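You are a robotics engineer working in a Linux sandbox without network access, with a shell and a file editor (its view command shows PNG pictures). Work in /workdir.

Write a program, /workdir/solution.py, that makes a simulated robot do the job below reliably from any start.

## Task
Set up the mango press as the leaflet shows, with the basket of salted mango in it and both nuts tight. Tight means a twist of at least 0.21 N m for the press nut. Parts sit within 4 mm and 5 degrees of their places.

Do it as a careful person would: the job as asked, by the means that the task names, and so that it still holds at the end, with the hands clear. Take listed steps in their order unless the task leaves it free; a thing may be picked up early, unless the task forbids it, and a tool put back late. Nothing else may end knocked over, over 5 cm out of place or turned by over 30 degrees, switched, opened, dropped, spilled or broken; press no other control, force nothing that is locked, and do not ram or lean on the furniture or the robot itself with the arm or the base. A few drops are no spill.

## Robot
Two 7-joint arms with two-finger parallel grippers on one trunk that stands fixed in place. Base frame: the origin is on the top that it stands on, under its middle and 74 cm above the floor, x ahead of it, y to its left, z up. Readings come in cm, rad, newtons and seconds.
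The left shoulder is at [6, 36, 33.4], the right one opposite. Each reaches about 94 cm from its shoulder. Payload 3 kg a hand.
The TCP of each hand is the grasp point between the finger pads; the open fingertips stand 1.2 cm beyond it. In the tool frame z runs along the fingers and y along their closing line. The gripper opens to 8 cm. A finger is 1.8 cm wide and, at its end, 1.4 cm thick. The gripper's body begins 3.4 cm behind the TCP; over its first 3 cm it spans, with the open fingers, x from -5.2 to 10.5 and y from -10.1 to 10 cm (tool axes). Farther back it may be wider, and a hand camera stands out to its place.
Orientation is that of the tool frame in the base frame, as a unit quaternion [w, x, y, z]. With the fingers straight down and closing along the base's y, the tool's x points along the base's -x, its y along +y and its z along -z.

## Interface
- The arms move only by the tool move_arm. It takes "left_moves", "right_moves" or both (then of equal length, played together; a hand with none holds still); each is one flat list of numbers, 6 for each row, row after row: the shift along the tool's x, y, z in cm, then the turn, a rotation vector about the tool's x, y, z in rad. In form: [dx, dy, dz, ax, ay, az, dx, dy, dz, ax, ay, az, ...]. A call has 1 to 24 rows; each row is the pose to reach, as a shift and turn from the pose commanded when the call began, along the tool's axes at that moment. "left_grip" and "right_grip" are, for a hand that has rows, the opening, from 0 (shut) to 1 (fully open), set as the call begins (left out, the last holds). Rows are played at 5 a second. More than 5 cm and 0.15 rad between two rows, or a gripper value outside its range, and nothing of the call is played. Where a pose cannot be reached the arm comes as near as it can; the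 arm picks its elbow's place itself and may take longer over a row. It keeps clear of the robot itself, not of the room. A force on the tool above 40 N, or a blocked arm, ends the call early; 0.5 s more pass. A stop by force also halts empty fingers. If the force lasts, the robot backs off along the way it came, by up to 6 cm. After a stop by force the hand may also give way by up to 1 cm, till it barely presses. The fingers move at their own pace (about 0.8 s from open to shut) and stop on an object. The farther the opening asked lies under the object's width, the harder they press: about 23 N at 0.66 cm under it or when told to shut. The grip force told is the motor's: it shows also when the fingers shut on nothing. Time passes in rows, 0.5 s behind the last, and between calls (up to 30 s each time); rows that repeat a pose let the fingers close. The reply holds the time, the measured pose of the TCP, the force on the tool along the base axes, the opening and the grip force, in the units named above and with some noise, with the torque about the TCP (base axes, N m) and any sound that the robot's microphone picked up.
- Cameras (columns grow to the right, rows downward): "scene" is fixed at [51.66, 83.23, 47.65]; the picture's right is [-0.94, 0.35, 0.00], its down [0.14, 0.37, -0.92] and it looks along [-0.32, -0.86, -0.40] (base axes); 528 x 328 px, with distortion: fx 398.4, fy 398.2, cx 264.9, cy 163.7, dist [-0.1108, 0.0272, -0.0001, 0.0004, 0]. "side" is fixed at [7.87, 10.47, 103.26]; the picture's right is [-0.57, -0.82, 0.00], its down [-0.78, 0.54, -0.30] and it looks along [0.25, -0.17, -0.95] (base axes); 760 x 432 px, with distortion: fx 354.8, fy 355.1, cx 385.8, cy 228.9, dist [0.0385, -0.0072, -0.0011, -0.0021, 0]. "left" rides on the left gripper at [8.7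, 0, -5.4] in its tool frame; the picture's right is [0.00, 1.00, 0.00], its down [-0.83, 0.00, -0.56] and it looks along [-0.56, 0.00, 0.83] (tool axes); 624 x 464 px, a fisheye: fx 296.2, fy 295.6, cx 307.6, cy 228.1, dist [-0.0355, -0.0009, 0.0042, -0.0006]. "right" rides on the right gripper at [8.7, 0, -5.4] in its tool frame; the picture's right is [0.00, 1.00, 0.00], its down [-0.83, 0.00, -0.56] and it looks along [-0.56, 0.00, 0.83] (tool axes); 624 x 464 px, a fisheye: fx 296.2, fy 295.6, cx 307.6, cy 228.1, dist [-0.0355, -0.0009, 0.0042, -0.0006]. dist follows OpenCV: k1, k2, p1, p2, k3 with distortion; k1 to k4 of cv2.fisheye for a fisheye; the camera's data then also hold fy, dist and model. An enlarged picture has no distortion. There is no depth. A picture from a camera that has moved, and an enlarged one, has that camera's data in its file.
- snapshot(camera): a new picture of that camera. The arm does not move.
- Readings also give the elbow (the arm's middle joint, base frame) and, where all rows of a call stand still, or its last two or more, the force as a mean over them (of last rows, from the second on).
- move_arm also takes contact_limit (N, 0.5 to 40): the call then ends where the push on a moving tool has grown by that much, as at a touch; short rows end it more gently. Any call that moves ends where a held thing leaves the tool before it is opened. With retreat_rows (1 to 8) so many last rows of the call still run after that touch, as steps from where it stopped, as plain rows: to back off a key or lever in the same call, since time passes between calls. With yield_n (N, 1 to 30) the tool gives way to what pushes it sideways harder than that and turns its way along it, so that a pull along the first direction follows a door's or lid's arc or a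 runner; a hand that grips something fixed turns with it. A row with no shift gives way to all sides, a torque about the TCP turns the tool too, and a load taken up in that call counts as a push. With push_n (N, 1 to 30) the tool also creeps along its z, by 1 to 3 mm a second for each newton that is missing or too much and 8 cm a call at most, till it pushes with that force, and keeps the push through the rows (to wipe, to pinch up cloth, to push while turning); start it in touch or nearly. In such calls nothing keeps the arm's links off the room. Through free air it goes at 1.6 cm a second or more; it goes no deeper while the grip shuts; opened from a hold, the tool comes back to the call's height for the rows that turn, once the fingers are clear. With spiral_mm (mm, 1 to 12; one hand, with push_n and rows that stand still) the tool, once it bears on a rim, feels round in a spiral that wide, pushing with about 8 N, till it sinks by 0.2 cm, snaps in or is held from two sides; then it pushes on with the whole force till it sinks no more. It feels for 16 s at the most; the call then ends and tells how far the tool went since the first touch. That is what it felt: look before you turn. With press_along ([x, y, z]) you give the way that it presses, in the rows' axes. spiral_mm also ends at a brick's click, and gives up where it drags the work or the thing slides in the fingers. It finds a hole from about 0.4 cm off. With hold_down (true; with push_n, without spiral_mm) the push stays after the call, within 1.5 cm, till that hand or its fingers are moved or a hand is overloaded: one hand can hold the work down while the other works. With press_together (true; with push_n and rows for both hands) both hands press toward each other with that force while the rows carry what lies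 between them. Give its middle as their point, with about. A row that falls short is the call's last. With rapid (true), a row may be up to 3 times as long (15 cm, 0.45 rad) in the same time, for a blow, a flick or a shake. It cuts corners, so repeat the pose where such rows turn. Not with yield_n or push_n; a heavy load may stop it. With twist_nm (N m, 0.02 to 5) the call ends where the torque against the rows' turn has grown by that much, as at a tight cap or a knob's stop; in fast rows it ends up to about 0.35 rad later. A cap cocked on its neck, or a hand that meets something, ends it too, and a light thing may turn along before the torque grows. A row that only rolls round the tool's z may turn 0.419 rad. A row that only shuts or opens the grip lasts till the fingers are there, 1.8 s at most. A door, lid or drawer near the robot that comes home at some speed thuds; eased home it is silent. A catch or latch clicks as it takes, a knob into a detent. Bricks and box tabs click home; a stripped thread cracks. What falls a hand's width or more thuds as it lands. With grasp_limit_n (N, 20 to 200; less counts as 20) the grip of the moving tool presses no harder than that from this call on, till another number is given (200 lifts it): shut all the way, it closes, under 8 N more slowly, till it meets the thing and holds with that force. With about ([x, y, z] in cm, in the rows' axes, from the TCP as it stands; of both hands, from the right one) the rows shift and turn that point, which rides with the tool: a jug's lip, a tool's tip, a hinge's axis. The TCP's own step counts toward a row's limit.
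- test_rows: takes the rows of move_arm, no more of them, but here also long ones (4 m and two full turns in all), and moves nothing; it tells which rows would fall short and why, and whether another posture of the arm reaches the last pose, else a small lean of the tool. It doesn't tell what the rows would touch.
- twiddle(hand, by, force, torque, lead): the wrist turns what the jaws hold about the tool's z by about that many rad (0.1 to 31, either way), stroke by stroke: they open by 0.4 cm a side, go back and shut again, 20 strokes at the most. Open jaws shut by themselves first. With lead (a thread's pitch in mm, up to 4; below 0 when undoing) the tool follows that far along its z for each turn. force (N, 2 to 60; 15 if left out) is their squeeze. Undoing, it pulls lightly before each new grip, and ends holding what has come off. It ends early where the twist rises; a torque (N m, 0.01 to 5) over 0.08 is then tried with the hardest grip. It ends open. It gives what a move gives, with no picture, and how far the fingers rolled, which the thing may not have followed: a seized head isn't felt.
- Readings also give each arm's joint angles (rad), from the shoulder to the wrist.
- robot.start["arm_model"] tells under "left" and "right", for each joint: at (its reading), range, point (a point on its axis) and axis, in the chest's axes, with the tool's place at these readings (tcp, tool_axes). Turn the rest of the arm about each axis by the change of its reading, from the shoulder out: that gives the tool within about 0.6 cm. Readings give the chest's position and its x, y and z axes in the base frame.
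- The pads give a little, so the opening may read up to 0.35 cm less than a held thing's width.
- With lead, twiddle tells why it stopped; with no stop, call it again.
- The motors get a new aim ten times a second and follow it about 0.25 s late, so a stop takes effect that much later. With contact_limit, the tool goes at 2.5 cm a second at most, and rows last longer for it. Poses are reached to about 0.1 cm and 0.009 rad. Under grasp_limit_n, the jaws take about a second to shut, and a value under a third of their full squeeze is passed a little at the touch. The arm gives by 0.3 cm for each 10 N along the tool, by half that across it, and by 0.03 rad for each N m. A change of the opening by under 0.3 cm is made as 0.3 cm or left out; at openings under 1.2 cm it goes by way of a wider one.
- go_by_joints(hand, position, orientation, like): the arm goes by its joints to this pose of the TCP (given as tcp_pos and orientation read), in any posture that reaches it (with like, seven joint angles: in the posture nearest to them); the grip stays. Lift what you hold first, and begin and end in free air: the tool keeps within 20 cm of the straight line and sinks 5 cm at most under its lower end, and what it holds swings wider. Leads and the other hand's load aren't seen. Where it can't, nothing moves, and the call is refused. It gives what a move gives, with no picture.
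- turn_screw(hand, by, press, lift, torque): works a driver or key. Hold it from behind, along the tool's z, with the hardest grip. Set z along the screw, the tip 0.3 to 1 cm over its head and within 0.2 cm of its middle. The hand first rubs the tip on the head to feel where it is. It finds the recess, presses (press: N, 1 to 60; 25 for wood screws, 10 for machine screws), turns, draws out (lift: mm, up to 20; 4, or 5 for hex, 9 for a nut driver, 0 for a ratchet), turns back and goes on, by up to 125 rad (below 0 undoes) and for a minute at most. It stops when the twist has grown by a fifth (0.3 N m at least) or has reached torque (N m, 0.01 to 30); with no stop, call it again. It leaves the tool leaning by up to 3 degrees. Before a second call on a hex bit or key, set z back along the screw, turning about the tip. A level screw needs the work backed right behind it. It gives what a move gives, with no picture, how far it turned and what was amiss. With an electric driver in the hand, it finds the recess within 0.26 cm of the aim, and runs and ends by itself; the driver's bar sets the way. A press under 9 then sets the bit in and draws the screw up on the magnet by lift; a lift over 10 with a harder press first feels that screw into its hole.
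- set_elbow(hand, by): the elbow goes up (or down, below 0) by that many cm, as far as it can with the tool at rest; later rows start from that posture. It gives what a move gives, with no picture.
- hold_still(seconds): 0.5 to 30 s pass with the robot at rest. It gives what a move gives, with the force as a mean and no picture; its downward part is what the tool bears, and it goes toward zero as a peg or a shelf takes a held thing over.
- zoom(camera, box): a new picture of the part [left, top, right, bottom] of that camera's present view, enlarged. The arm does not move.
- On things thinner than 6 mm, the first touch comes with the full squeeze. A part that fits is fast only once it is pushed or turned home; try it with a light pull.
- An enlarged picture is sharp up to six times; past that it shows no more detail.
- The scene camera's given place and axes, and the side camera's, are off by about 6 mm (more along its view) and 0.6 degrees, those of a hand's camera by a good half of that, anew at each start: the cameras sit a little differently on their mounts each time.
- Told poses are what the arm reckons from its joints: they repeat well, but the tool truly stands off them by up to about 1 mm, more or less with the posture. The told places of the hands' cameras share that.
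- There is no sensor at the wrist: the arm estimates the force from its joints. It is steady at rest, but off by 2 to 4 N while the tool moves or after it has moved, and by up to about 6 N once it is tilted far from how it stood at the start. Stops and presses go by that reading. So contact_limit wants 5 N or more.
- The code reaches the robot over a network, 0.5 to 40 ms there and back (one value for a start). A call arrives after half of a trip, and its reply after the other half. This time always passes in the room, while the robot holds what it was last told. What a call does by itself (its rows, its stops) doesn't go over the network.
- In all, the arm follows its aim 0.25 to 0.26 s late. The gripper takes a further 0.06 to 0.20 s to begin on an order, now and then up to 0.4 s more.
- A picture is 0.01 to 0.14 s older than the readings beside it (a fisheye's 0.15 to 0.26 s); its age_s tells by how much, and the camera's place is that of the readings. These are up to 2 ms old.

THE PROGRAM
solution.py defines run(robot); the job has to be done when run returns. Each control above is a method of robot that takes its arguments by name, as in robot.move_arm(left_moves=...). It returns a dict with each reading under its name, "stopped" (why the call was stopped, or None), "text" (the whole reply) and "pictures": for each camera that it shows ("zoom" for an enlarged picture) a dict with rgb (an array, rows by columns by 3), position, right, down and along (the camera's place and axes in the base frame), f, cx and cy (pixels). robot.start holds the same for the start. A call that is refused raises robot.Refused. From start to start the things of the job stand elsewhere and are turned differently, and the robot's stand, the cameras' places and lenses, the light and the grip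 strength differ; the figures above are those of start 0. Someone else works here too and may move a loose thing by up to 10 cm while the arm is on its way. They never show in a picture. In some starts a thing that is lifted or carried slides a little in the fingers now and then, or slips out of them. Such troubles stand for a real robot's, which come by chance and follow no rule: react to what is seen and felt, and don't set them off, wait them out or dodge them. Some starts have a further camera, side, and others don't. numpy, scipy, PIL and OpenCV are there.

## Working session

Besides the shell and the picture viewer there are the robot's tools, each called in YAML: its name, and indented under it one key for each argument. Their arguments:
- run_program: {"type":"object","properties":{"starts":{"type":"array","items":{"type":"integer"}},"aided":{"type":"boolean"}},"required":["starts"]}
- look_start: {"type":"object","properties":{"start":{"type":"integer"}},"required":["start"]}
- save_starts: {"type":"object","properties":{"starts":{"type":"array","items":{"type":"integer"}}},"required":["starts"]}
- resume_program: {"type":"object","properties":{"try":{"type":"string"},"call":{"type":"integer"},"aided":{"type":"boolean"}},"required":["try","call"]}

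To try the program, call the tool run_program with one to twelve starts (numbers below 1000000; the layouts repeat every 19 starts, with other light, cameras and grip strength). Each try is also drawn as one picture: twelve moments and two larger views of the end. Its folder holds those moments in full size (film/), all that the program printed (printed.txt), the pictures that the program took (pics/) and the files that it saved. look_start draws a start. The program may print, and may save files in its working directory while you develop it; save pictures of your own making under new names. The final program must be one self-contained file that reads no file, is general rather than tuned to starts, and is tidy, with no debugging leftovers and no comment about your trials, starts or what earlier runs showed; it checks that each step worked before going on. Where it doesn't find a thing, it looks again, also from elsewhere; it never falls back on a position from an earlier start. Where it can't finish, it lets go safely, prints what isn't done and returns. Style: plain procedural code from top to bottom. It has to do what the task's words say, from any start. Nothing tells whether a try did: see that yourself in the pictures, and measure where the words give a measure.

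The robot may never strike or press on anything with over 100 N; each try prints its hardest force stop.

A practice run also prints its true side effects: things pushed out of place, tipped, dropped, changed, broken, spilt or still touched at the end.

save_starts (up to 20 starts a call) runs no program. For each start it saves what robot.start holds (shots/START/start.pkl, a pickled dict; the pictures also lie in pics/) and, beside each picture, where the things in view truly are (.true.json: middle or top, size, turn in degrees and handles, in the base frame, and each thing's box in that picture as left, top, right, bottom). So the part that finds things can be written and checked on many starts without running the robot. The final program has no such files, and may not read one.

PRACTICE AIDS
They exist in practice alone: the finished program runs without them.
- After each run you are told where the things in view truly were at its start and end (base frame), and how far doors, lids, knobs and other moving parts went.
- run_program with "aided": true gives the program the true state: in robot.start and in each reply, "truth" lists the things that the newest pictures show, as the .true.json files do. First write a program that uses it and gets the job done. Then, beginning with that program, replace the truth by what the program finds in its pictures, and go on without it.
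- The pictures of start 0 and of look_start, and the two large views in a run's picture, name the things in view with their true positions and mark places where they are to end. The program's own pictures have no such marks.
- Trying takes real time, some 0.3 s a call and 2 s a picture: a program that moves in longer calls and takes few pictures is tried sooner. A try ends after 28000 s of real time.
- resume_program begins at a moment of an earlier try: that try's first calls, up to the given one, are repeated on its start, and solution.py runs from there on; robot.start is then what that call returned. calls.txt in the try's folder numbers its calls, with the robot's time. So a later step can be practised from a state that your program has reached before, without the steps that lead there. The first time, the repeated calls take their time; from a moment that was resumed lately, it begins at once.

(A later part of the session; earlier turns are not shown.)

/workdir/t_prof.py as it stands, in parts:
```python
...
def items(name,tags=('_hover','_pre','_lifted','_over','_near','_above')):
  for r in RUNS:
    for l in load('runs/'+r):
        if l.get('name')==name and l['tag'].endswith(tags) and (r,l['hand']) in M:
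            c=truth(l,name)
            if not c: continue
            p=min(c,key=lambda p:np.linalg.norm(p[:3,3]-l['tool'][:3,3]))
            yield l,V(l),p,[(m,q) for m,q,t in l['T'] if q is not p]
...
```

View /workdir/m.png

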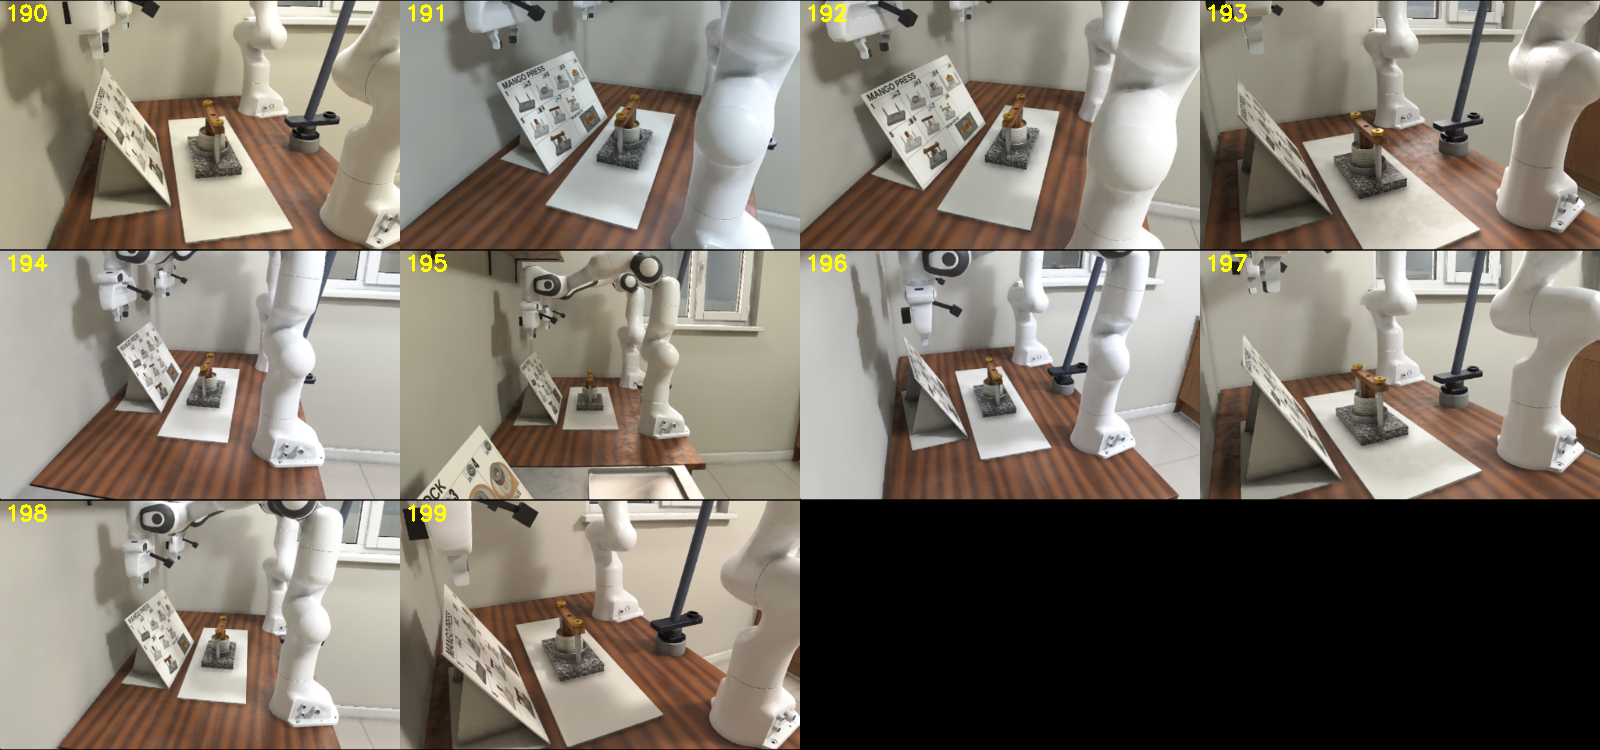

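```bash
cd /workdir && cat src/z_dev.py; cat rep.sh
```

```text
# ==== DEV HOOKS
import pickle, time
NAMES={'brine dish':'dish','mango basket':'basket','pressing plate':'plate','pressure block':'block','press bar':'bar','press nut':'nut','press bed':'bed'}
LOG=[]; STATE=Record(job=None,truth=None,worst=0)
def say(*a):
    with open('log.txt','a') as f: print(f"[{STATE.job.readings['time_s']:.0f} p{len(LOG)}]",*a,file=f)
def r2(a): return np.round(a,2).tolist()
_call=call
def call(job,control,**a):
    STATE.job=job
    before=job.readings.get(a.get('hand','')+'_elbow')
    r=_call(job,control,**a)
    if r.get('truth'): STATE.truth=r['truth']
    if 'right_elbow' in r:
        gap=r['right_elbow'][1]-(job.board[1,3] if job.board is not None else 8.3)+52
        if gap<4: say('ELBOW gap',round(gap,1),r['right_elbow'],r['right_tcp_pos'])
    if 'text' not in r: say('  stop REFUSED',r['stopped'][:200]); return r
    if control=='test_rows' and 'fall short' in r['text']: say('  no:',r['text'][:110].replace('\n',' '))
    if control=='twiddle': say('twiddle',a,r.get('fingers rolled'),r.get('strokes'),r['stopped'],r[a['hand']+'_tcp_pos'],r[a['hand']+'_wrist_force'],r[a['hand']+'_wrist_torque'])
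    elif r['stopped'] and 'force' in r['stopped']: say('  stop FORCE',control,r['stopped'][:150],[(r[h+'_tcp_pos'],r[h+'_wrist_force']) for h in HANDS],[f.name for f in __import__('traceback').extract_stack()[-6:-1]])
    elif r['stopped']: say('  stop',control,r['stopped'][:110],r.get(job.hand+'_tcp_pos'),r.get(job.hand+'_wrist_force'))
    if a.get(job.hand+'_grip')==0: say('  grip',r[job.hand+'_gripper_force'],r[job.hand+'_opening'])
    if 'spiral_mm' in a or control=='go_by_joints' and (elbow_astray(job,a['hand']) or np.abs(np.array(a['like'])-r[a['hand']+'_joint angles']).max()>0.7): say(control,a if 'spiral_mm' in a else (a['hand'],before,r[a['hand']+'_elbow'],r2(r[a['hand']+'_joint angles'])),r['text'][-300:].replace('\n',' ') if 'spiral_mm' in a else '')
    for line in r['text'].split('\n'):
        if line.lower().startswith(('sound','heard')): say('SOUND',line)
    return r
_look=look
def look(job,hand):
    STATE.truth=None; v=_look(job,hand); T=[]
    for t in STATE.truth or []:
        if t['name'] in NAMES:
            n=NAMES[t['name']]; c=t['centre']
            T.append((n,frame(c[0],c[1],c[2]-t['size'][2]/2 if n!='bed' else 0.8,(t['yaw']+(90 if n=='bed' else 0))*DEG),t['tilt']))
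    import sys
    LOG.append(dict(tag=sys._getframe(1).f_code.co_name,hand=hand,pic={k:x for k,x in v.lens.items() if k!='rgb'},tool=v.tool,opening=opening(job,hand),T=T,bed=job.bed,board=job.board,built=list(job.built),white=job.white[hand],upset=job.upset,truth=STATE.truth,loose=list(job.loose),mount=job.mount[hand],time=job.readings['time_s'],plan=job.carried and dict(vars(job.carried))))
    pickle.dump(LOG,open('log.pkl','wb')); v.T=T
    return v
def off(view,name,pose):
    c=[(p,t) for n,p,t in view.T if n==name]
    if not c: return ''
    p,t=min(c,key=lambda a:np.linalg.norm(a[0][:3,3]-pose[:3,3])); return f"err {r2((pose-p)[:3,3])} tilt {t} yaw {yaw_of(p)/DEG:.0f}"
def hook(name,show):
    f=globals()[name]
    def g(*a,**k):
        r=f(*a,**k); show(r,*a,**k); return r
    globals()[name]=g
hook('calibrate',lambda r,*a:say('calib',r2(r[0][:3,3]),r2(r[1][:2,3]),r2(r[2][:2,3]),round(r[3],2)))
hook('take_stock',lambda r,job,views:say('stock',r,[(n,r2(p[:3,3]),'FALLEN')[:2+has_fallen(p)] for n,p in job.loose]))
camup=lambda p:round(np.arcsin(p[2,0])/DEG)
hook('choose',lambda c,job,name,ways:say('PLAN',name,'none') if not c else say('PLAN' if c.seat is not None else 'SHIFT',name,c.hand,r2(c.grasp[:3,3]),round(yaw_of(c.grasp@FLIP)/DEG),'->',r2(c.rest[:3,3]),round(yaw_of(c.rest@FLIP)/DEG),'lean',camup(c.grasp),camup(c.rest),'cost',round(c.cost,1),'room',round(clearance(c.hand,c.grasp,free_width(c),obstacles(job,place_of(job,name))),1)))
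hook('locate',lambda r,job,view,name,guess,screens,spread:spread==0.25 and say('  locate',name,r2(r[0][:3,3]),round(r[1],2),off(view,name,r[0])))
hook('see_held',lambda r,view,name,hold:say('  held',name,r2(r[0][:3,3]),r2(turn_of(r[0]@inverse(hold))/DEG),'foot',r2((view.tool@r[0])[2,3]),round(r[1],2),'open',LOG[-1]['opening'],off(view,name,view.tool@r[0])))
hook('fit_press',lambda r,job,view,guess,screens,spread:say('  press',r2(r[0][:3,3]),round(yaw_of(r[0])/DEG,1),round(r[1],2),off(view,'bed',r[0])))
hook('refine',lambda r,view,name,pose,screens,spread,reach=8:spread[3]==0.02 and say('  seated',name,r2((inverse(pose)@r[0])[:3,3]),round(tilt_of(r[0])/DEG,1),round(r[1],2),off(view,name,r[0])))
_let_go=let_go
def let_go(job):
    import sys; say('LET GO',sys.exc_info()[1]); _let_go(job)

import os
if os.path.exists('/workdir/chaos.py'): exec(open('/workdir/chaos.py').read())


def after(name):
    f=globals()[name]
    def g(job,hand,grip,*a):
        r=f(job,hand,grip,*a)
        if STATE.truth is not None and (r or name=='snug_up'):
            v=look(job,hand); say('  after', 'seated nut',off(v,'nut',job.bed@grip),'bed',[(r2(p[:2,3]),round(yaw_of(p)/DEG)) for n,p,t in v.T if n=='bed'])
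        return r
    globals()[name]=g
after('run_down'); after('snug_up'); after('feels_tight')


def watch(name):
    f=globals()[name]
    def g(job,hand,*a,**k):
        r=f(job,hand,*a,**k)
        q=job.readings; say('   ',name,hand,q[hand+'_tcp_pos'],round(yaw_of(tool(job,hand)@FLIP)/DEG),'open',q[hand+'_opening'],q[hand+'_wrist_force'],r)
        return r
    globals()[name]=g
if os.path.exists('/workdir/watch'):
    for n in('move','roll','set_jaws'): watch(n)
#!/bin/bash
for d in runs/$1*; do python3 - $d <<'P'
import sys,re
t=open(sys.argv[1]+'/log.txt').read(); out=[]; tw=''; y0=None; g=None; fresh=True
for l in t.split('\n'):
    if ' grip ' in l and not g: g=l.split()[3]
    if 'PLAN nut' in l: fresh=True
    if '] twiddle' in l:
        m=re.search(r"'torque': (\S+)\} (\S+) (\d+) (.*?) \[(.*?)\]",l); tw+=('F' if float(m[1])>.35 else '')+f"{float(m[2]):.0f}"+('R' if 'twist' in m[4] else '' if m[4]=='None' else '?'+m[4][:30])+' '
    if 'seated nut' in l:
        m=re.search(r'yaw (-?\d+)',l)
        if m and fresh: y0=int(m[1]); fresh=False; tw+='| '
        elif m: tw+=f"<{(y0-int(m[1])+180)%360-180}> "
    if re.search('SOUND|ELBOW|CHAOS',l) or ('  stop' in l and 'changed by as much' not in l): out.append(re.sub(r'stopped in row \d+|; the commanded.*?(?=\[)|\(the readings.*?(?=\[)',' ',l)[:150])
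print(sys.argv[1][5:],'grip',g,tw); [print('   ',o) for o in out]
P
done
```

```bash
cd /workdir && cat src/d_job.py | sed -n 50,450p
```

```text
def take_stock(job, views):
    """Lists the loose parts that these views show. Tells whether all of them showed well."""
    job.loose, complete = [], True
    for name in ("basket", "plate", "bar", "dish", "block", "nut"):
        wanted = (2 if name == "nut" else 1) - sum(name == built for built, _ in job.built)
        if not wanted:
            continue
        for view in views:
            if name not in view.finds:
                view.finds[name] = find(job, view, name, standing(job) + job.loose)
        for pose, sure in sorted((hit for view in views for hit in view.finds[name]), key=lambda hit: -hit[1]):
            if wanted and sure > SURE and not overlaps(name, pose, job.loose):
                job.loose.append((name, pose))
                wanted -= 1
                complete &= sure > SURE + 0.08
        complete &= not wanted
    return complete


def search(job, views):
    """Takes stock, and looks from further places as long as a part is missing. No two searches look alike."""
    swing = 35 * np.sin(2 * job.searches)
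    job.searches += 1
    for (x, y, yaw), side in product(((2, 17, 0), (-3, 22, 180), (0, 8, 90), (-4, 7, 200), (6, 28, 40)), (-1, 1)):
        if take_stock(job, views):
            return
        vantage = job.board @ pointing_down(x, side * y, 27, side * (yaw + swing) * DEG)
        hands = sorted(HANDS, key=lambda hand: awkwardness(hand, vantage, 8, obstacles(job)))
        hand = go_to(job, [(hand, [vantage]) for hand in hands])
        if hand:
            views = views + [look(job, hand)]
    take_stock(job, views)


def place_of(job, name):
    """Where a loose part of this kind was last seen; if nowhere, the hands look for it anew."""
    if all(name != loose for loose, _ in job.loose):
        search(job, survey(job))
    for loose, pose in job.loose:
        if name == loose:
            return pose
    raise Trouble(f"the {name} was not found")


# ---------------------------------------------------------------- picking up

def aim_grasp(job, plan):
    """Looks at the part from where the hand is and lays the grasp on it."""
    name, place = plan.name, place_of(job, plan.name)
    view = look(job, plan.hand)
    job.loose = [thing for thing in job.loose if thing[1] is not place]
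    screens = standing(job) + job.loose
    pose, sure = locate(job, view, name, place, screens, 0.25)
    for elsewhere, surer in find(job, view, name, screens):
        if surer > sure + 0.1 and not overlaps(name, elsewhere, job.loose):
            pose, sure = elsewhere, surer
    if sure < SURE:
        raise Trouble(f"the {name} is no longer where it was")
    if np.dot(pose[:, 0], place[:, 0]) < 0:
        pose = pose @ frame(yaw=np.pi)
    job.loose.insert(0, (name, pose))
    if apart(pose, place) > 0.7 or np.linalg.norm(turn_of(pose @ inverse(place))) > 5 * DEG:
        raise Trouble(f"the {name} has been moved")
    plan.grasp = pose @ inverse(place) @ plan.grasp


def go_down(job, plan, goal):
    stopped = move(job, plan.hand, goal, 0.5, contact_limit=9) or settle(job, plan.hand, goal)
    if stopped:
        job.loose = []
    must(stopped, f"reaching for the {plan.name}")


def grips(job, hand, part):
    return max(0.04, part.width - 0.5) < opening(job, hand) < part.width + 0.4


def pick_up(job, name, seat):
    """Takes the part up, right way round, and gives the plan for carrying it to its seat."""
    part, plan = PARTS[name], make_plan(job, name, place_of(job, name), seat)
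    hand = plan.hand
    job.tried.append(plan)
    must(travel(job, hand, drawn_back(plan.grasp, carry_height(name))), f"going to the {name}")
    set_jaws(job, hand, free_width(plan))
    aim_grasp(job, plan)
    go_down(job, plan, plan.grasp @ frame(z=part.grip - part.height - 2.5))
    aim_grasp(job, plan)
    go_down(job, plan, plan.grasp)
    job.carried, plan.place = plan, job.loose.pop(0)[1]
    set_jaws(job, hand, 0)
    if not grips(job, hand, plan):
        raise Trouble(f"the fingers did not close on the {name}")
    job.tried.clear()
    if plan.seat is None:
        shift(job, plan)
        raise Trouble(f"the {name} had to be put in the open first")
    must(rise(job, hand, carry_height(name), 1.5), f"lifting the {name}")
    if name == "nut" and is_upturned(look(job, hand), plan.hold):
        turn_over(job, plan)
        raise Trouble("the nut lay upside down")
    return plan


def shift(job, plan):
    """Takes the held part to its clear spot, low over the table if nothing stands in the way."""
    hand, points, height = plan.hand, obstacles(job), max(plan.grasp[2, 3], plan.rest[2, 3]) + 2
    extent = np.linalg.norm(apply(plan.place, top_face(plan.name))[:, :2] - plan.grasp[:2, 3], axis=1).max()
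    ends = at_height(plan.grasp, height), at_height(plan.rest, height)
    low_way = between(hand, *ends, 2.0, 0.3)
    if not in_reach(job, hand, low_way[::3]) or any(
            clearance(hand, pose, plan.width, points) < 0.5
            or np.linalg.norm(points[:, :2] - pose[:2, 3], axis=1).min() < extent + 2 for pose in low_way):
        ends = drawn_back(plan.grasp, carry_height(plan.name)), at_height(plan.rest, TRAVEL + 2)
    for pose in ends:
        must(move(job, hand, pose, 1.0), f"taking the {plan.name} into the open")
    move(job, hand, frame(z=-0.2) @ plan.rest, 0.5, contact_limit=8)
    job.dead_ends.append(plan.place)
    plan.grasp, plan.place = tool(job, hand), plan.spot


def free_spot(job, hand, hold):
    """A plan to stand the held nut on a clear part of the board, near at hand."""
    def cost(spot):
        return awkwardness(hand, spot @ inverse(hold), free_width(NUT), points) + apart(spot, aside(hand)) / 10

    points = obstacles(job)
    place = min(clear_spots(job, points), key=cost)
    return Record(name="nut", hand=hand, width=NUT.width, hold=hold, place=place, grasp=place @ inverse(hold))


def turn_over(job, plan):
    """Passes an upturned nut to the other hand, which takes it from the far side.

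    The hands meet level and face to face over the press, with their fingers crosswise.
    """
    giver, taker, width = plan.hand, other(plan.hand), free_width(NUT)
    spin, last_joint = {"left": 135 * DEG, "right": -45 * DEG}, {"left": 1.43, "right": -0.14}
    holds = {giver: plan.hold, taker: frame(z=0.3) @ FLIP}
    meets = {hand: nudge([40, 0, 34, -SIDE[hand] * 90 * DEG, 0, 0]) @ frame(yaw=spin[hand]) @ inverse(holds[hand])
             for hand in HANDS}
    waits = {hand: pointing_down(44, 20 * SIDE[hand], 34, 0) for hand in HANDS}
    set_jaws(job, taker, width)
    stopped = rise(job, giver, 30)
    for hand in (giver, taker):
        level = [0.3, -0.3, 0.0, 2.77, 1.7, 1.45, last_joint[hand]]
        stopped = stopped or travel(job, hand, waits[hand]) or swing_to(job, hand, meets[hand] @ frame(z=-9), level)
    for hand in (giver, taker):
        stopped = stopped or move(job, hand, meets[hand], 0.5, contact_limit=9) or settle(job, hand, meets[hand])
    if not stopped:
        set_jaws(job, taker, 0)
        if grips(job, taker, NUT):
            job.hand, job.carried = taker, free_spot(job, taker, frame(z=NUT.height) @ holds[taker])
        set_jaws(job, other(job.hand), width)
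    for hand in (other(job.hand), job.hand):
        if tilt_of(tool(job, hand)) > 45 * DEG:
            move(job, hand, meets[hand] @ frame(z=-9), 1.0)
            swing_to(job, hand, waits[hand], upright_joints(hand, waits[hand]))
    take_turn(job, job.hand)


def put_back(job, plan):
    """Takes the held part back to where it stood, or else straight down till it rests."""
    hand, here, stopped = plan.hand, tool(job, plan.hand), None
    if apart(here, drawn_back(plan.grasp, here[2, 3])) > 1:
        height = max(carry_height(plan.name) + 3, here[2, 3])
        stopped = move(job, hand, at_height(here, height), 1.0) or move(job, hand, drawn_back(plan.grasp, height), 2.0)
    if not stopped:
        move(job, hand, frame(z=-0.1) @ plan.grasp, 0.5, contact_limit=8)
    elif "left the tool" not in stopped:
        move(job, hand, at_height(tool(job, hand), plan.grasp[2, 3]), 0.5, contact_limit=8)


def let_go(job):
    """Puts back what the working hand still holds, and takes the hand up."""
    plan, hand = job.carried, job.hand
    if plan:
        call(job, "hold_still", seconds=1.5)
        if opening(job, hand) > 0.04 and np.linalg.norm((tool(job, hand) - plan.grasp)[:3, 3]) > 0.5:
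            put_back(job, plan)
        set_jaws(job, hand, free_width(plan))
        job.carried = None
        job.loose.insert(0, (plan.name, plan.place))
    rise(job, hand, TRAVEL)


# ---------------------------------------------------------------- building

def tool_for(job, plan, foot):
    """Where the tool has to be for the held part to stand over its seat with its foot at this height."""
    return frame(z=foot - PARTS[plan.name].seat) @ job.bed @ plan.seat @ inverse(plan.hold)


def measure_hold(plan, view, least):
    """Notes how the part lies in the fingers, if the fit has that support. Tells whether it has."""
    hold, support = see_held(view, plan.name, plan.hold)
    if support > least:
        plan.grasp, plan.hold = plan.grasp @ plan.hold @ inverse(hold), hold
    return support > least


def check_hold(job, plan):
    """Makes sure that the part is in the fingers and fit to be set down. Gives the picture."""
    view = look(job, plan.hand)
    held = opening(job, plan.hand) > 0.04 and measure_hold(plan, view, SURE)
    if not held or tilt_of(inverse(plan.first_hold) @ plan.hold) > 12 * DEG:
        raise Trouble(f"the {plan.name} does not lie in the fingers as it should")
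    return view


def lift_clear(job, plan, foot):
    """Lifts the held part to this height and levels it, till it shows level there."""
    for _ in range(3):
        part = tool(job, plan.hand) @ plan.hold
        level = frame(*part[:2, 3], foot, yaw_of(part))
        must(move(job, plan.hand, level @ inverse(plan.hold), 1.0), f"lifting the {plan.name}")
        if tilt_of(check_hold(job, plan).tool @ plan.hold) < 3 * DEG:
            return
    raise Trouble(f"the {plan.name} hangs crooked")


def line_up(job, plan):
    """Measures the held part and the press in one picture. Tells how far the press has moved."""
    view, before = check_hold(job, plan), job.bed
    if not track_press(job, view, [(plan.name, view.tool @ plan.hold)]):
        raise Trouble("the press cannot be made out")
    return apart(job.bed, before)


def is_home(job, plan):
    """Whether the held part has come down to its seat. The press may hide much of it by now."""
    measure_hold(plan, look(job, plan.hand), 0.45)
    return (tool(job, plan.hand) @ plan.hold)[2, 3] < PARTS[plan.name].seat + 0.3


def lower_home(job, plan):
    """Carries the part over its seat and lowers it till it rests there."""
    name, hand, part = plan.name, plan.hand, PARTS[plan.name]
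    doing, high, low = f"bringing the {name} to the press", carry_height(name) - part.grip, part.entry + 0.8
    # The bar would hide the press from the camera, so it halts beside it for the pictures.
    beside = frame(6.0 if name == "bar" else 0)
    for attempt in range(4):
        lift_clear(job, plan, high)
        must(move(job, hand, beside @ tool_for(job, plan, high), 2.5), doing)
        line_up(job, plan)
        must(move(job, hand, beside @ tool_for(job, plan, high), 1.0), doing)
        if (move(job, hand, beside @ tool_for(job, plan, low), 0.5, contact_limit=9) or line_up(job, plan) > 0.5
                or move(job, hand, tool_for(job, plan, low), 0.5, contact_limit=9)):
            continue
        must(settle(job, hand, tool_for(job, plan, part.entry + 0.4)), doing)
        move(job, hand, tool_for(job, plan, part.seat - 0.35), 0.2, contact_limit=8)
        if is_home(job, plan):
            return
        if attempt and tilt_of(tool(job, hand) @ plan.hold) < 3 * DEG:
            down = [float(value) for value in -tool(job, hand)[2, :3]]
            call(job, "move_arm", **{hand + "_moves": [0.0] * 12}, push_n=7, spiral_mm=3, press_along=down)
            if is_home(job, plan):
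                return
    raise Trouble(f"the {name} did not go into its place")


def set_down(job, plan):
    lower_home(job, plan)
    set_jaws(job, plan.hand, plan.width + 1.2)
    job.carried = None
    must(rise(job, plan.hand, max(TRAVEL, tool(job, plan.hand)[2, 3] + 5)), f"leaving the {plan.name}")


def sits_well(job, name, seat):
    """Whether the part shows on its seat, from where the hand is or else from two other sides."""
    if shows_seated(job, look(job, job.hand), name, seat):
        return True
    for yaw in (50, -50):
        vantage = pointing_down(*(job.bed @ seat)[:2, 3], TRAVEL + 3, yaw * DEG)
        hand = go_to(job, [(hand, [vantage]) for hand in (job.hand, other(job.hand))])
        if hand and shows_seated(job, look(job, hand), name, seat):
            return True
    return False


# ---------------------------------------------------------------- tightening

def nut_approach(job, hand, seat, yaw=0.0):
    """The tool's poses over the nut on its post and round it."""
    axis = job.bed @ seat
    yaw += azimuth(hand, axis) - SIDE[hand] * 60 * DEG
    return [pointing_down(*axis[:2, 3], z, yaw) for z in (TRAVEL, NUT_SEAT + 1.9)]


def reach_nut(job, hand, seat, yaw):
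    """Lowers the open hand round the nut.

    The loose press creeps toward the grip, so it is measured each time and gripped a little toward its home.
    """
    if not sits_well(job, "nut", seat):
        raise Trouble("the nut does not show on its post")
    homeward = frame(*np.clip(((job.home - job.bed) @ seat)[:2, 3], -0.12, 0.12))
    above, grip = (homeward @ pose for pose in nut_approach(job, hand, seat, yaw))
    take_turn(job, hand)
    must(travel(job, hand, above) or move(job, hand, grip, 0.4, contact_limit=8) or settle(job, hand, grip),
         "reaching for the nut on its post")


def leave_nut(job, hand):
    set_jaws(job, hand, free_width(NUT))
    must(rise(job, hand, TRAVEL, 1.0) or unwind(job, hand), "leaving the nut")


def run_down(job, hand, seat, angle):
    """Turns the nut on by that angle. Tells whether the twist rose to that of a tight nut."""
    reach_nut(job, hand, seat, 0.0)
    stopped = call(job, "twiddle", hand=hand, by=angle, lead=PITCH_MM, torque=TIGHT_NM)["stopped"] or ""
    leave_nut(job, hand)
    return "twist" in stopped


def stroke(job, hand, seat, yaw, angle, step, **options):
    """Turns the nut with one grip, taken at that yaw; tells why the hand stopped early, or None."""
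    reach_nut(job, hand, seat, yaw)
    set_jaws(job, hand, 0, force=30)
    stopped = roll(job, hand, angle, step, **options) if grips(job, hand, NUT) else "the fingers missed it"
    leave_nut(job, hand)
    return stopped


def feels_tight(job, hand, seat, yaw):
    """Whether a slow stroke meets the twist of a tight nut."""
    return "torque" in (stroke(job, hand, seat, yaw, 0.8, 0.1, twist_nm=TIGHT_NM) or "")


def snug_up(job, hand, seat):
    """Adds a margin with quick strokes, which pass on more twist than slow ones before the pads slip."""
    for yaw in np.arange(6) * 0.17:
        must(stroke(job, hand, seat, yaw, 2.0, 0.41), "snugging the nut up")


def tighten(job, start):
    """Screws the nut down from the top of its post till it is felt tight. Gives its pose there."""
    seat, job.home = at_height(start, NUT_SEAT - BOARD_TOP), job.bed
    hand = go_to(job, [(hand, nut_approach(job, hand, seat)) for hand in (job.hand, other(job.hand))])
    if not hand:
        raise Trouble("neither hand can get at the nut on its post")
    set_jaws(job, hand, free_width(NUT))
    for pose in (start, (start + seat) / 2):
        run_down(job, hand, pose, 17.5)
    if not any(run_down(job, hand, seat, 7.0) or feels_tight(job, hand, seat, yaw) for yaw in np.arange(8) * 0.1):
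        raise Trouble("the nut did not come down tight")
    snug_up(job, hand, seat)
    if not sits_well(job, "nut", seat):
        raise Trouble("the nut does not show on its seat")
    return seat


# ---------------------------------------------------------------- the job

def build(job, name, y):
    """Puts one part on the press, with fresh tries where something goes wrong."""
    seat, brought = frame(0, y, PARTS[name].seat - BOARD_TOP, 90 * DEG), False
    for tries_left in range(24, -1, -1):
        try:
            if not (brought and sits_well(job, name, seat)):
                plan = pick_up(job, name, seat)
                brought = True
                set_down(job, plan)
                if not sits_well(job, name, seat):
                    raise Trouble(f"the {name} does not sit in its place")
            job.built.append((name, tighten(job, seat) if name == "nut" else seat))
            return
        except Trouble as trouble:
            if not tries_left:
                raise
            print(f"Trying the {name} again: {trouble}.")
            if brought or job.carried:
                job.upset = name
            let_go(job)


def run(robot):
    # loose and built list the parts on the table and on the press, tried the grasps that failed, and
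    # dead_ends the places from which a part had to be moved. carried is the plan of the part in
    # the hand, upset names a part that may have fallen, and home is where the bed stood before a nut was turned.
    job = Record(robot=robot, readings=robot.start, hand="left",
                 mount={hand: np.eye(4) for hand in HANDS}, white={hand: np.ones(3) for hand in HANDS},
                 board=None, bed=None, home=None, loose=[], built=[], tried=[], dead_ends=[],
                 carried=None, upset=None, searches=0)
    steps = [("dish", 0), ("basket", 0), ("plate", 0), ("block", 0), ("bar", 0), ("nut", POST), ("nut", -POST)]
    try:
        search(job, get_bearings(job))
        for name, y in steps:
            build(job, name, y)
        print("The mango press is set up, and both nuts are tight.")
    except Trouble as trouble:
        let_go(job)
        print(f"Stopped: {trouble}. Not done: {', '.join(name for name, _ in steps[len(job.built):])}.")
    travel(job, job.hand, aside(job.hand))
```

```bash
cd /workdir && cp final_v7.py solution.py && cat >> solution.py <<'E'


_call=call
_n=[0]
def call(job,control,**a):
    r=_call(job,control,**a); _n[0]+=1
    with open('log.txt','a') as f:
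        h=a.get('hand') or ('left' if 'left_moves' in a else 'right' if 'right_moves' in a else job.hand)
        print(_n[0],r.get('time_s'),control,h,{k:v for k,v in a.items() if 'moves' not in k and k not in('like','position','orientation','hand')},r.get(h+'_tcp_pos'),r.get(h+'_wrist_force'),r.get(h+'_opening'),r.get(h+'_elbow'),(r['stopped'] or '')[:130],[x.name for x in __import__('traceback').extract_stack()[-5:-1]],file=f)
    return r
E
python3 -c "import solution"; rm -rf __pycache__
```

```text
(no output)
```

run_program:
  starts: [198,144]

```text
start 198: the program ran to its end; ended at 977 s after 590 calls; force stops 0; side effects: none; picture: runs/087_start198/film.png
truly, at the start (base frame, cm): brine dish middle [38.2, 22.8, 2.1], turned -90.0 degrees; mango basket middle [37.4, -15.3, 4.3], turned -90.0 degrees; pressing plate middle [21.7, 21.8, 2.3], turned 29.0 degrees; pressure block middle [37.6, 32.8, 3.5], turned -131.0 degrees; press bar middle [23.8, -18.9, 1.6], turned -90.0 degrees; press nut middle [30.0, -13.2, 1.5], turned -90.0 degrees; press nut middle [28.5, -24.0, 1.5], turned -171.0 degrees; mango press leaflet middle [57.7, 9.5, 13.3], turned -93.0 degrees
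truly, at the end (base frame, cm): brine dish middle [32.9, 3.4, 4.2], turned -49.0 degrees; mango basket middle [32.8, 3.4, 6.8], turned -92.0 degrees; pressing plate middle [32.9, 3.4, 10.0], turned 38.0 degrees; pressure block middle [32.8, 3.5, 12.0], turned -151.0 degrees; press bar middle [32.8, 3.4, 14.6], turned -91.0 degrees; press nut middle [32.8, -4.4, 16.1], turned -95.0 degrees; press nut middle [33.0, 11.2, 16.1], turned 177.0 degrees; mango press leaflet middle [57.7, 9.5, 13.3], turned -93.0 degrees
Trying the dish again: the dish has been moved.
The mango press is set up, and both nuts are tight.

start 144: the program ran to its end; ended at 1009 s after 581 calls; force stops 0; side effects: none; picture: runs/087_start144/film.png
truly, at the start (base frame, cm): brine dish middle [38.2, 22.8, 2.1], turned -90.0 degrees; mango basket middle [38.8, -16.2, 4.3], turned -90.0 degrees; pressing plate middle [21.6, 28.7, 2.3], turned -34.0 degrees; pressure block middle [35.7, 32.5, 3.5], turned 153.0 degrees; press bar middle [23.8, -18.9, 1.6], turned -90.0 degrees; press nut middle [37.7, -23.8, 1.5], turned -67.0 degrees; press nut middle [30.5, -25.7, 1.5], turned -90.0 degrees; mango press leaflet middle [58.7, 5.7, 13.3], turned -96.0 degrees
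truly, at the end (base frame, cm): brine dish middle [33.1, 3.3, 4.2], turned -122.0 degrees; mango basket middle [33.2, 3.3, 6.8], turned -90.0 degrees; pressing plate middle [33.1, 3.3, 10.0], turned -40.0 degrees; pressure block middle [33.1, 3.2, 12.0], turned 147.0 degrees; press bar middle [33.1, 3.3, 14.6], turned -91.0 degrees; press nut middle [32.9, -4.5, 16.1], turned -14.0 degrees; press nut middle [33.1, 11.1, 16.1], turned -102.0 degrees; mango press leaflet middle [58.7, 5.7, 13.3], turned -96.0 degrees
The mango press is set up, and both nuts are tight.
```

```bash
cd /workdir && cp final_v7.py solution.py; ls -d runs/*start144; python3 - <<'E'
import glob
def seq(d):
    L=[l.split() for l in open(d+'/calls.txt')]; t=0; o=[]
    for l in L:
        o.append((int(l[0]),l[3],round(float(l[1])-t,1))); t=float(l[1])
    return o
ab={'move_arm':'m','go_by_joints':'J','hold_still':'h','snapshot':'S','test_rows':'t','twiddle':'TW','set_elbow':'E'}
for d in ['runs/086_start198','runs/087_start198']:
    s=seq(d); print(d); line=''
    for n,c,dt in s:
        a=ab.get(c,c)
        if a=='h' and dt<1.3: continue
        line+= f'S[{n}]\n' if a=='S' else 't' if a=='t' else f' {a}{dt} '
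    print(line.replace('  ',' ').replace('\n',' | '))
E
```

```text
runs/073_start144
runs/082_start144
runs/087_start144
runs/086_start198
 m1.0 J2.7 J2.7 S[5] | S[7] |  m4.1 m1.5 t m2.2 J1.4 m1.8 m0.9 J1.1 m1.2 S[18] | t m2.1 m1.5 S[23] | t m2.1 m1.5 S[28] |  m4.5 m2.1 m1.5 t m2.1 m1.6 S[36] | t m2.1 m1.5 S[41] | t m2.1 m1.5 S[46] |  m13.9 m2.1 m1.5 tt J1.3 m2.2 m1.7 m1.0 J1.0 m1.5 m1.3 S[60] |  m5.9 m1.9 m0.7 m0.7 m0.8 S[67] |  m2.5 m0.7 m0.7 m0.7 m1.2 m3.1 m0.7 S[76] |  m2.3 S[79] |  m0.8 m5.4 m1.9 S[84] |  m0.8 m0.7 m0.7 m0.7 m2.0 S[91] |  m1.0 m2.3 S[95] | tt m1.7 m1.0 S[101] |  m5.8 m1.7 m0.8 m0.7 m0.7 S[108] |  m2.4 m0.7 m0.7 m0.7 m1.1 m2.9 m0.8 S[117] |  m2.1 S[120] |  m0.9 m5.3 m1.1 S[125] |  m0.8 m0.7 m0.7 m0.8 m2.7 S[132] |  m1.0 m1.7 S[136] | tt m1.9 m1.1 S[142] |  m5.9 m1.7 m0.7 m0.7 m0.8 S[149] |  m2.3 m0.7 m0.7 m0.9 m1.1 m2.9 m0.8 S[158] |  m2.3 S[161] |  m0.8 m3.5 S[165] |  m0.8 m0.8 m0.7 m0.7 m3.1 S[172] |  m1.0 m1.5 S[176] |  m2.5 m2.0 m1.1 tt m2.1 m0.9 S[185] |  m5.8 m1.3 m0.7 m0.8 m0.7 S[192] |  m2.8 m0.7 m0.7 m0.7 m1.6 m3.0 m0.7 S[201] |  m3.1 S[204] |  m0.8 m3.1 S[208] |  m0.8 m0.7 m0.7 m0.7 m3.6 S[215] |  m1.0 m1.5 S[219] | tt m2.3 m1.2 S[225] |  m6.7 m2.3 m0.7 m0.7 m0.7 S[232] |  m3.3 m0.8 m0.7 m0.8 m1.1 m3.1 m0.7 S[241] |  m2.9 S[244] |  m0.8 m1.6 S[248] |  m3.2 m0.7 m0.7 m0.7 m4.5 S[255] |  m1.1 m1.1 S[259] | tt m2.1 m0.9 S[265] |  m5.7 m2.4 m0.7 m0.7 m0.7 S[272] |  m2.8 tt m1.7 m0.7 S[279] |  m5.8 m2.3 m0.7 m0.7 m0.8 S[286] |  m1.9 m0.8 m0.7 m0.7 m1.4 m3.1 S[294] |  m0.7 S[297] |  m3.6 S[300] |  m0.8 m1.6 S[304] |  m0.8 m0.7 m0.7 m0.8 m1.6 S[311] |  m0.9 m1.1 S[315] | t m1.1 m0.9 S[320] |  m0.9 m2.5 m0.7 m0.7 m0.7 TW62.7 m1.2 m1.3 m1.8 S[331] |  m1.3 m2.5 m0.7 m0.7 m0.8 TW62.0 m1.2 m1.5 m1.6 S[342] |  m1.0 m2.5 m0.7 m0.9 m0.7 TW23.9 m1.0 m1.3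 m0.9 S[353] |  m1.4 m2.5 m0.8 m0.7 m0.7 m1.1 m1.5 m0.9 m1.3 m1.8 S[365] |  m0.8 m2.5 m0.7 m0.8 m0.7 m1.1 m1.5 m1.5 m1.4 m1.8 S[377] |  m0.8 m2.5 m0.7 m0.7 m0.7 m1.2 m1.5 m1.5 m1.3 m1.7 S[389] |  m1.2 m2.5 m0.7 m0.7 m0.7 m1.2 m1.5 m1.9 m1.4 m1.5 S[401] |  m1.4 m2.5 m0.7 m0.7 m0.8 m1.6 m1.5 m1.3 m1.4 m1.3 S[413] |  m1.6 m2.5 m0.8 m0.7 m0.7 m1.6 m1.5 m1.6 m1.3 m1.3 S[425] |  m3.2 m1.3 tt m2.1 m1.3 m1.0 S[434] |  m5.7 m2.5 m0.7 m0.7 m0.8 S[441] |  m2.1 m0.7 m0.7 m0.7 m1.0 m3.1 S[449] |  m0.8 S[452] |  m1.3 S[455] |  m0.9 m1.5 S[459] |  m0.8 m0.7 m0.8 m0.7 m1.6 S[466] |  m1.0 m1.1 S[470] | t m1.1 m0.9 S[475] |  m0.8 m2.5 m0.7 m0.7 m0.7 TW60.6 m0.9 m1.5 m1.3 S[486] |  m1.3 m2.5 m0.7 m0.7 m0.7 TW63.0 m1.2 m1.5 m1.3 S[497] |  m1.3 J1.0 m1.1 m2.6 m0.7 m0.7 m0.7 TW45.7 m1.3 m1.4 m1.3 S[510] |  m1.2 m2.5 m0.8 m0.7 m0.9 m1.1 m1.5 m1.2 m1.3 m1.5 S[522] |  m1.4 m2.5 m0.7 m0.8 m0.7 m1.4 m1.5 m0.9 m1.4 m1.3 S[534] |  m1.6 m2.5 m0.7 m0.8 m0.7 m0.9 m1.5 m1.1 m1.3 m1.4 S[546] |  m1.9 m2.5 m0.7 m0.7 m0.7 m1.2 m1.5 m0.9 m1.3 m1.3 S[558] |  m2.2 m2.5 m0.7 m0.7 m0.7 m1.2 m1.5 m0.9 m1.3 m1.1 S[570] |  m1.3 J1.3 m1.7 m1.2 m2.5 m0.7 m0.8 m0.7 m1.6 m1.5 m1.1 m1.3 m1.2 S[585] |  m2.2 m1.5 
runs/087_start198
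 m0.9 J2.8 J2.6 S[5] | S[7] |  m4.0 m1.6 t m2.3 J1.4 m1.7 m0.9 J1.1 m1.2 S[18] | t m2.3 m1.5 S[23] | t m2.1 m1.5 S[28] |  m4.4 m2.1 m1.6 t m2.3 m1.3 S[36] | t m1.2 J1.6 m2.1 m1.5 S[43] | t m2.1 m1.6 S[48] |  m11.9 m2.1 m1.5 tt J1.2 m2.1 m1.9 m0.9 J1.3 m1.5 m1.3 S[62] |  m5.8 m1.9 m0.7 m0.7 m0.8 S[69] |  m2.6 tt m2.1 m1.2 m0.7 S[77] |  m5.8 m1.9 m0.7 m0.7 m0.7 S[84] |  m2.4 m0.8 m0.7 m0.7 m1.1 m3.1 m0.7 S[93] |  m2.4 S[96] |  m0.8 m5.3 m1.9 S[101] |  m0.7 m0.8 m0.7 m0.7 m2.2 S[108] |  m0.9 m2.4 S[112] | tt m1.8 m0.9 S[118] |  m5.8 m1.9 m0.7 m0.7 m0.7 S[125] |  m2.3 m0.7 m0.7 m0.7 m1.1 m2.9 m0.8 S[134] |  m2.1 S[137] |  m0.8 m5.3 m1.1 S[142] |  m0.8 m0.8 m0.7 m0.7 m2.8 S[149] |  m0.9 m1.7 S[153] | tt m1.9 m1.1 S[159] |  m5.7 m1.7 m0.7 m0.7 m0.7 S[166] |  m2.1 m0.7 m0.7 m0.8 m1.1 m2.9 m0.7 S[175] |  m2.4 S[178] |  m0.8 m3.5 S[182] |  m0.8 m0.7 m0.7 m0.7 m3.2 S[189] |  m1.0 m1.5 S[193] |  m2.5 m1.9 m1.3 tt m2.2 m0.9 S[202] |  m5.7 m1.3 m0.7 m0.7 m0.7 S[209] |  m2.7 m0.7 m0.7 m0.8 m1.4 m2.9 m0.7 S[218] |  m3.0 S[221] |  m0.8 m3.1 S[225] |  m0.8 m0.7 m0.8 m0.7 m3.7 S[232] |  m1.0 m1.5 S[236] | tt m2.1 m1.2 S[242] |  m6.4 m2.3 m0.7 m0.8 m0.7 S[249] |  m2.8 m0.7 m0.7 m0.7 m1.2 m3.2 m0.7 S[258] |  m2.7 S[261] |  m0.8 m1.5 S[265] |  m3.2 m0.8 m0.7 m0.7 m4.2 S[272] |  m1.0 m1.1 S[276] | tt m2.2 m0.9 S[282] |  m5.7 m2.3 m0.7 m0.8 m0.7 S[289] |  m2.1 m0.7 m0.7 m0.7 m1.1 m3.2 S[297] |  m0.7 S[300] |  m3.5 S[303] |  m0.8 m1.5 S[307] |  m0.8 m0.8 m0.7 m0.7 m1.6 S[314] |  m1.0 m1.1 S[318] | t m0.9 m0.9 S[323] |  m0.9 m2.5 m0.7 m0.7 m0.7 TW64.7 m1.2 m1.5 m1.5 S[334] |  m0.8 m2.6 m0.7 m0.7 m0.7 TW61.5 m0.9 m1.3 m1.6 S[345] |  m1.0 m2.6 m0.7 m0.7 m0.7 TW25.4 m1.2 m1.3 m0.7 S[356] |  m1.1 m2.5 m0.7 m0.7 m0.7 m1.7 m1.5 m1.5 m1.3 m1.6 S[368] |  m1.0 m2.5 m0.7 m0.8 m0.7 m1.1 m1.5 m1.3 m1.4 m1.5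 S[380] |  m1.2 m2.5 m0.8 m0.7 m0.7 m1.1 m1.5 m1.3 m1.4 m1.5 S[392] |  m1.4 m2.5 m0.8 m0.7 m0.7 m1.1 m1.5 m1.4 m1.3 m1.5 S[404] |  m1.6 m2.5 m0.8 m0.7 m0.7 m1.6 m1.7 m1.4 m1.3 m1.3 S[416] |  m1.6 m2.6 m0.7 m0.9 m0.7 m1.1 m1.5 m1.4 m1.3 m1.3 S[428] |  m3.1 m1.5 tt m2.1 m1.3 m1.0 S[437] |  m5.8 m2.3 m0.7 m0.7 m0.7 S[444] |  m2.2 m0.7 m0.7 m0.7 m1.2 m3.1 S[452] |  m0.8 S[455] |  m1.3 S[458] |  m0.9 m1.5 S[462] |  m0.8 m0.8 m0.7 m0.8 m1.9 S[469] |  m1.2 m1.1 S[473] | t m1.1 m0.9 S[478] |  m0.8 m2.5 m0.7 m0.7 m0.7 TW62.7 m1.2 m1.5 m1.3 S[489] |  m1.2 m2.5 m0.7 m0.7 m0.7 TW63.0 m0.9 m1.5 m1.3 S[500] |  m1.3 J1.1 m1.1 m2.5 m0.7 m0.7 m0.7 TW24.2 m1.2 m1.4 m0.7 S[513] |  m1.2 m2.5 m0.8 m0.7 m0.7 m1.1 m1.5 m1.6 m1.3 m1.5 S[525] |  m1.4 m2.6 m0.7 m0.7 m0.7 m1.6 m1.6 m1.1 m1.3 m1.3 S[537] |  m1.8 m2.6 m0.7 m0.7 m0.7 m1.1 m1.5 m1.2 m1.3 m1.3 S[549] |  m2.0 m2.5 m0.8 m0.7 m0.7 m1.1 m1.5 m1.1 m1.4 m1.3 S[561] |  m2.2 m2.5 m0.7 m0.8 m0.7 m1.1 m1.5 m1.1 m1.3 m1.1 S[573] |  m1.8 m1.3 J1.3 m1.1 m2.5 m0.7 m0.7 m0.8 m0.9 m1.5 m1.1 m1.3 m1.2 S[588] |  m2.5 m1.6 
```

```bash
cd /workdir && python3 - <<'E'
import glob
for d in sorted(glob.glob('runs/08[1-7]_*')):
    t=0;o=[]
    for l in open(d+'/calls.txt'):
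        l=l.split()
        if l[3]=='twiddle': o.append(f'{l[0]}:{float(l[1])-t:.0f}')
        t=float(l[1])
    print(d[5:],*o)
E
cat > solution.py <<'E'
def run(robot):
    print(robot.start["stopped"])
    print(robot.start["text"][:1500])
E
```

```text
081_start158 318:66 329:64 342:48 496:64 507:66 520:47
081_start159 339:62 350:63 361:38 497:64 508:65 519:50
082_start144 318:68 329:66 340:54 363:26 495:66 506:67 519:26
082_start155 332:64 343:66 354:37 489:64 499:65 510:27
082_start158 316:64 329:67 340:17 485:65 498:65 509:41
082_start41 337:63 348:61 359:36 493:64 504:63 517:48
083_start170 333:66 344:67 355:30 488:66 499:67 510:36
083_start171 313:65 326:67 339:39 479:66 490:67 503:29
083_start172 318:66 329:67 340:26 492:65 503:64 516:26
083_start173 319:65 332:67 345:29 484:68 497:67 507:43
083_start174 315:63 326:62 337:16 470:61 481:62 491:46
083_start175 337:64 348:63 359:56 490:65 501:65 511:27
083_start176 343:65 352:67 363:18 491:65 504:65 515:38
083_start177 314:67 327:67 340:45 499:67 509:66 522:28
083_start178 322:64 335:66 346:25 482:65 493:63 506:37
083_start179 327:66 338:64 349:26 480:64 491:65 502:26
084_start180 316:64 327:65 338:39 481:67 492:64 503:17
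084_start181 349:66 362:66 375:38 511:64 522:66 532:42
084_start182 318:66 331:65 344:50 483:67 494:65 507:43
084_start183 394:65 407:67 418:17 556:67 569:65 580:38
084_start184 326:63 337:62 348:25 480:63 491:62 504:16
084_start185
084_start186 355:63 366:62 377:25 510:63 523:63 534:44
084_start187 324:63 337:65 350:28 487:65 498:63 511:31
084_start188 370:66 381:66 392:39 559:67 572:66 585:48
084_start189 366:64 377:65 388:31 533:64 544:65 555:46
085_start185 327:64 338:63 349:26 483:65 494:65 507:35
086_start190 310:63 321:63 332:51 461:64 472:63 485:34
086_start191 354:67 365:66 373:27 506:65 517:62 530:46
086_start192 333:62 344:62 355:54 486:62 497:62 510:48
086_start193 362:66 373:64 384:27 515:66 528:66 539:27
086_start194 368:65 379:63 390:27 519:65 530:65 543:59
086_start195 324:67 335:67 346:26 477:66 490:64 501:39
086_start196 397:63 410:65 423:18 561:65 572:65 585:60
086_start197 319:65 330:64 341:41 486:65 497:65 508:43
086_start198 326:63 337:62 348:24 481:61 492:63 505:46
086_start199 317:64 328:65 339:26 482:65 493:64 503:56
087_start144 320:68 331:67 342:18 474:68 485:67 496:36
087_start198 329:65 340:62 351:25 484:63 495:63 508:24
```

resume_program:
  try: "086_start198"
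  call: 505

```text
start 198: the program ran to its end; ended at 900 s after 0 calls; force stops 1, the hardest at 40 N; side effects: none; picture: runs/088_start198/film.png
truly, at the start (base frame, cm): brine dish middle [38.2, 22.8, 2.1], turned -90.0 degrees; mango basket middle [37.4, -15.3, 4.3], turned -90.0 degrees; pressing plate middle [21.7, 21.8, 2.3], turned 29.0 degrees; pressure block middle [37.6, 32.8, 3.5], turned -131.0 degrees; press bar middle [23.8, -18.9, 1.6], turned -90.0 degrees; press nut middle [30.0, -13.2, 1.5], turned -90.0 degrees; press nut middle [28.5, -24.0, 1.5], turned -171.0 degrees; mango press leaflet middle [57.7, 9.5, 13.3], turned -93.0 degrees
truly, at the end (base frame, cm): brine dish middle [33.0, 3.5, 4.2], turned -121.0 degrees; mango basket middle [33.0, 3.5, 6.8], turned -90.0 degrees; pressing plate middle [32.9, 3.4, 10.0], turned 39.0 degrees; pressure block middle [32.9, 3.5, 12.0], turned -151.0 degrees; press bar middle [32.9, 3.5, 14.6], turned -90.0 degrees; press nut middle [32.9, -4.3, 16.1], turned -96.0 degrees; press nut middle [33.0, 11.3, 16.1], turned -175.0 degrees; press bed middle [33.0, 3.5, 8.6], turned -90.0 degrees; press work board middle [33.0, 3.3, 0.4], turned -90.0 degrees; mango press leaflet middle [57.7, 9.5, 13.3], turned -93.0 degrees
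the twist at the wrist rose to the torque asked for
time_s: 899.9
left_tcp_pos: [57.95, 25.95, 38.98]
left_orientation: [-0.001, 0.001, 1.0, 0.0]
left_wrist_force: [-1.2, 0.5, -0.6]
left_mean force: [-1.27, 0.45, -0.57]
left_wrist_torque: [-0.21, -0.2, 0.04]
left_opening: 4.94
left_gripper_force: 0.0
left_joint angles: [-0.061, -0.094, 0.244, 2.026, 0.024, 1.21, 0.171]
left_elbow: [11.08, 34.3, 65.59]
right_tcp_pos: [32.93, -4.3, 17.25]
right_orientation: [-0.001, -0.065, 0.998, 0.0]
right_wrist_force: [-1.2, 2.0, -1.9]
right_mean force: [-1.06, 2.01, -1.85]
right_wrist_torque: [-0.02, -0.2, -0.1]
right_opening: 4.48
right_gripper_force: 0.1
right_joint angles: [0.649, -0.105, 0.223, 2.667, 0.045, 0.578, 0.702]
right_elbow: [8.6, -31.71, 65.72]
chest position: [-0.0, -0.01, 33.4]
chest axes: [[1.0, 0.0, 0.0], [0.0, 1.0, 0.0], [0.0, 0.0, 1.0]]
stops so far: 1, the hardest at 40 N
fingers rolled: 3.979
strokes: 7
stopped: the twist at the wrist rose to the torque asked for
```

```bash
cd /workdir && cp final_v7.py solution.py
```

```text
(no output)
```

```bash
cd /workdir && cmp solution.py final_v7.py && echo same
```

```text
same
```

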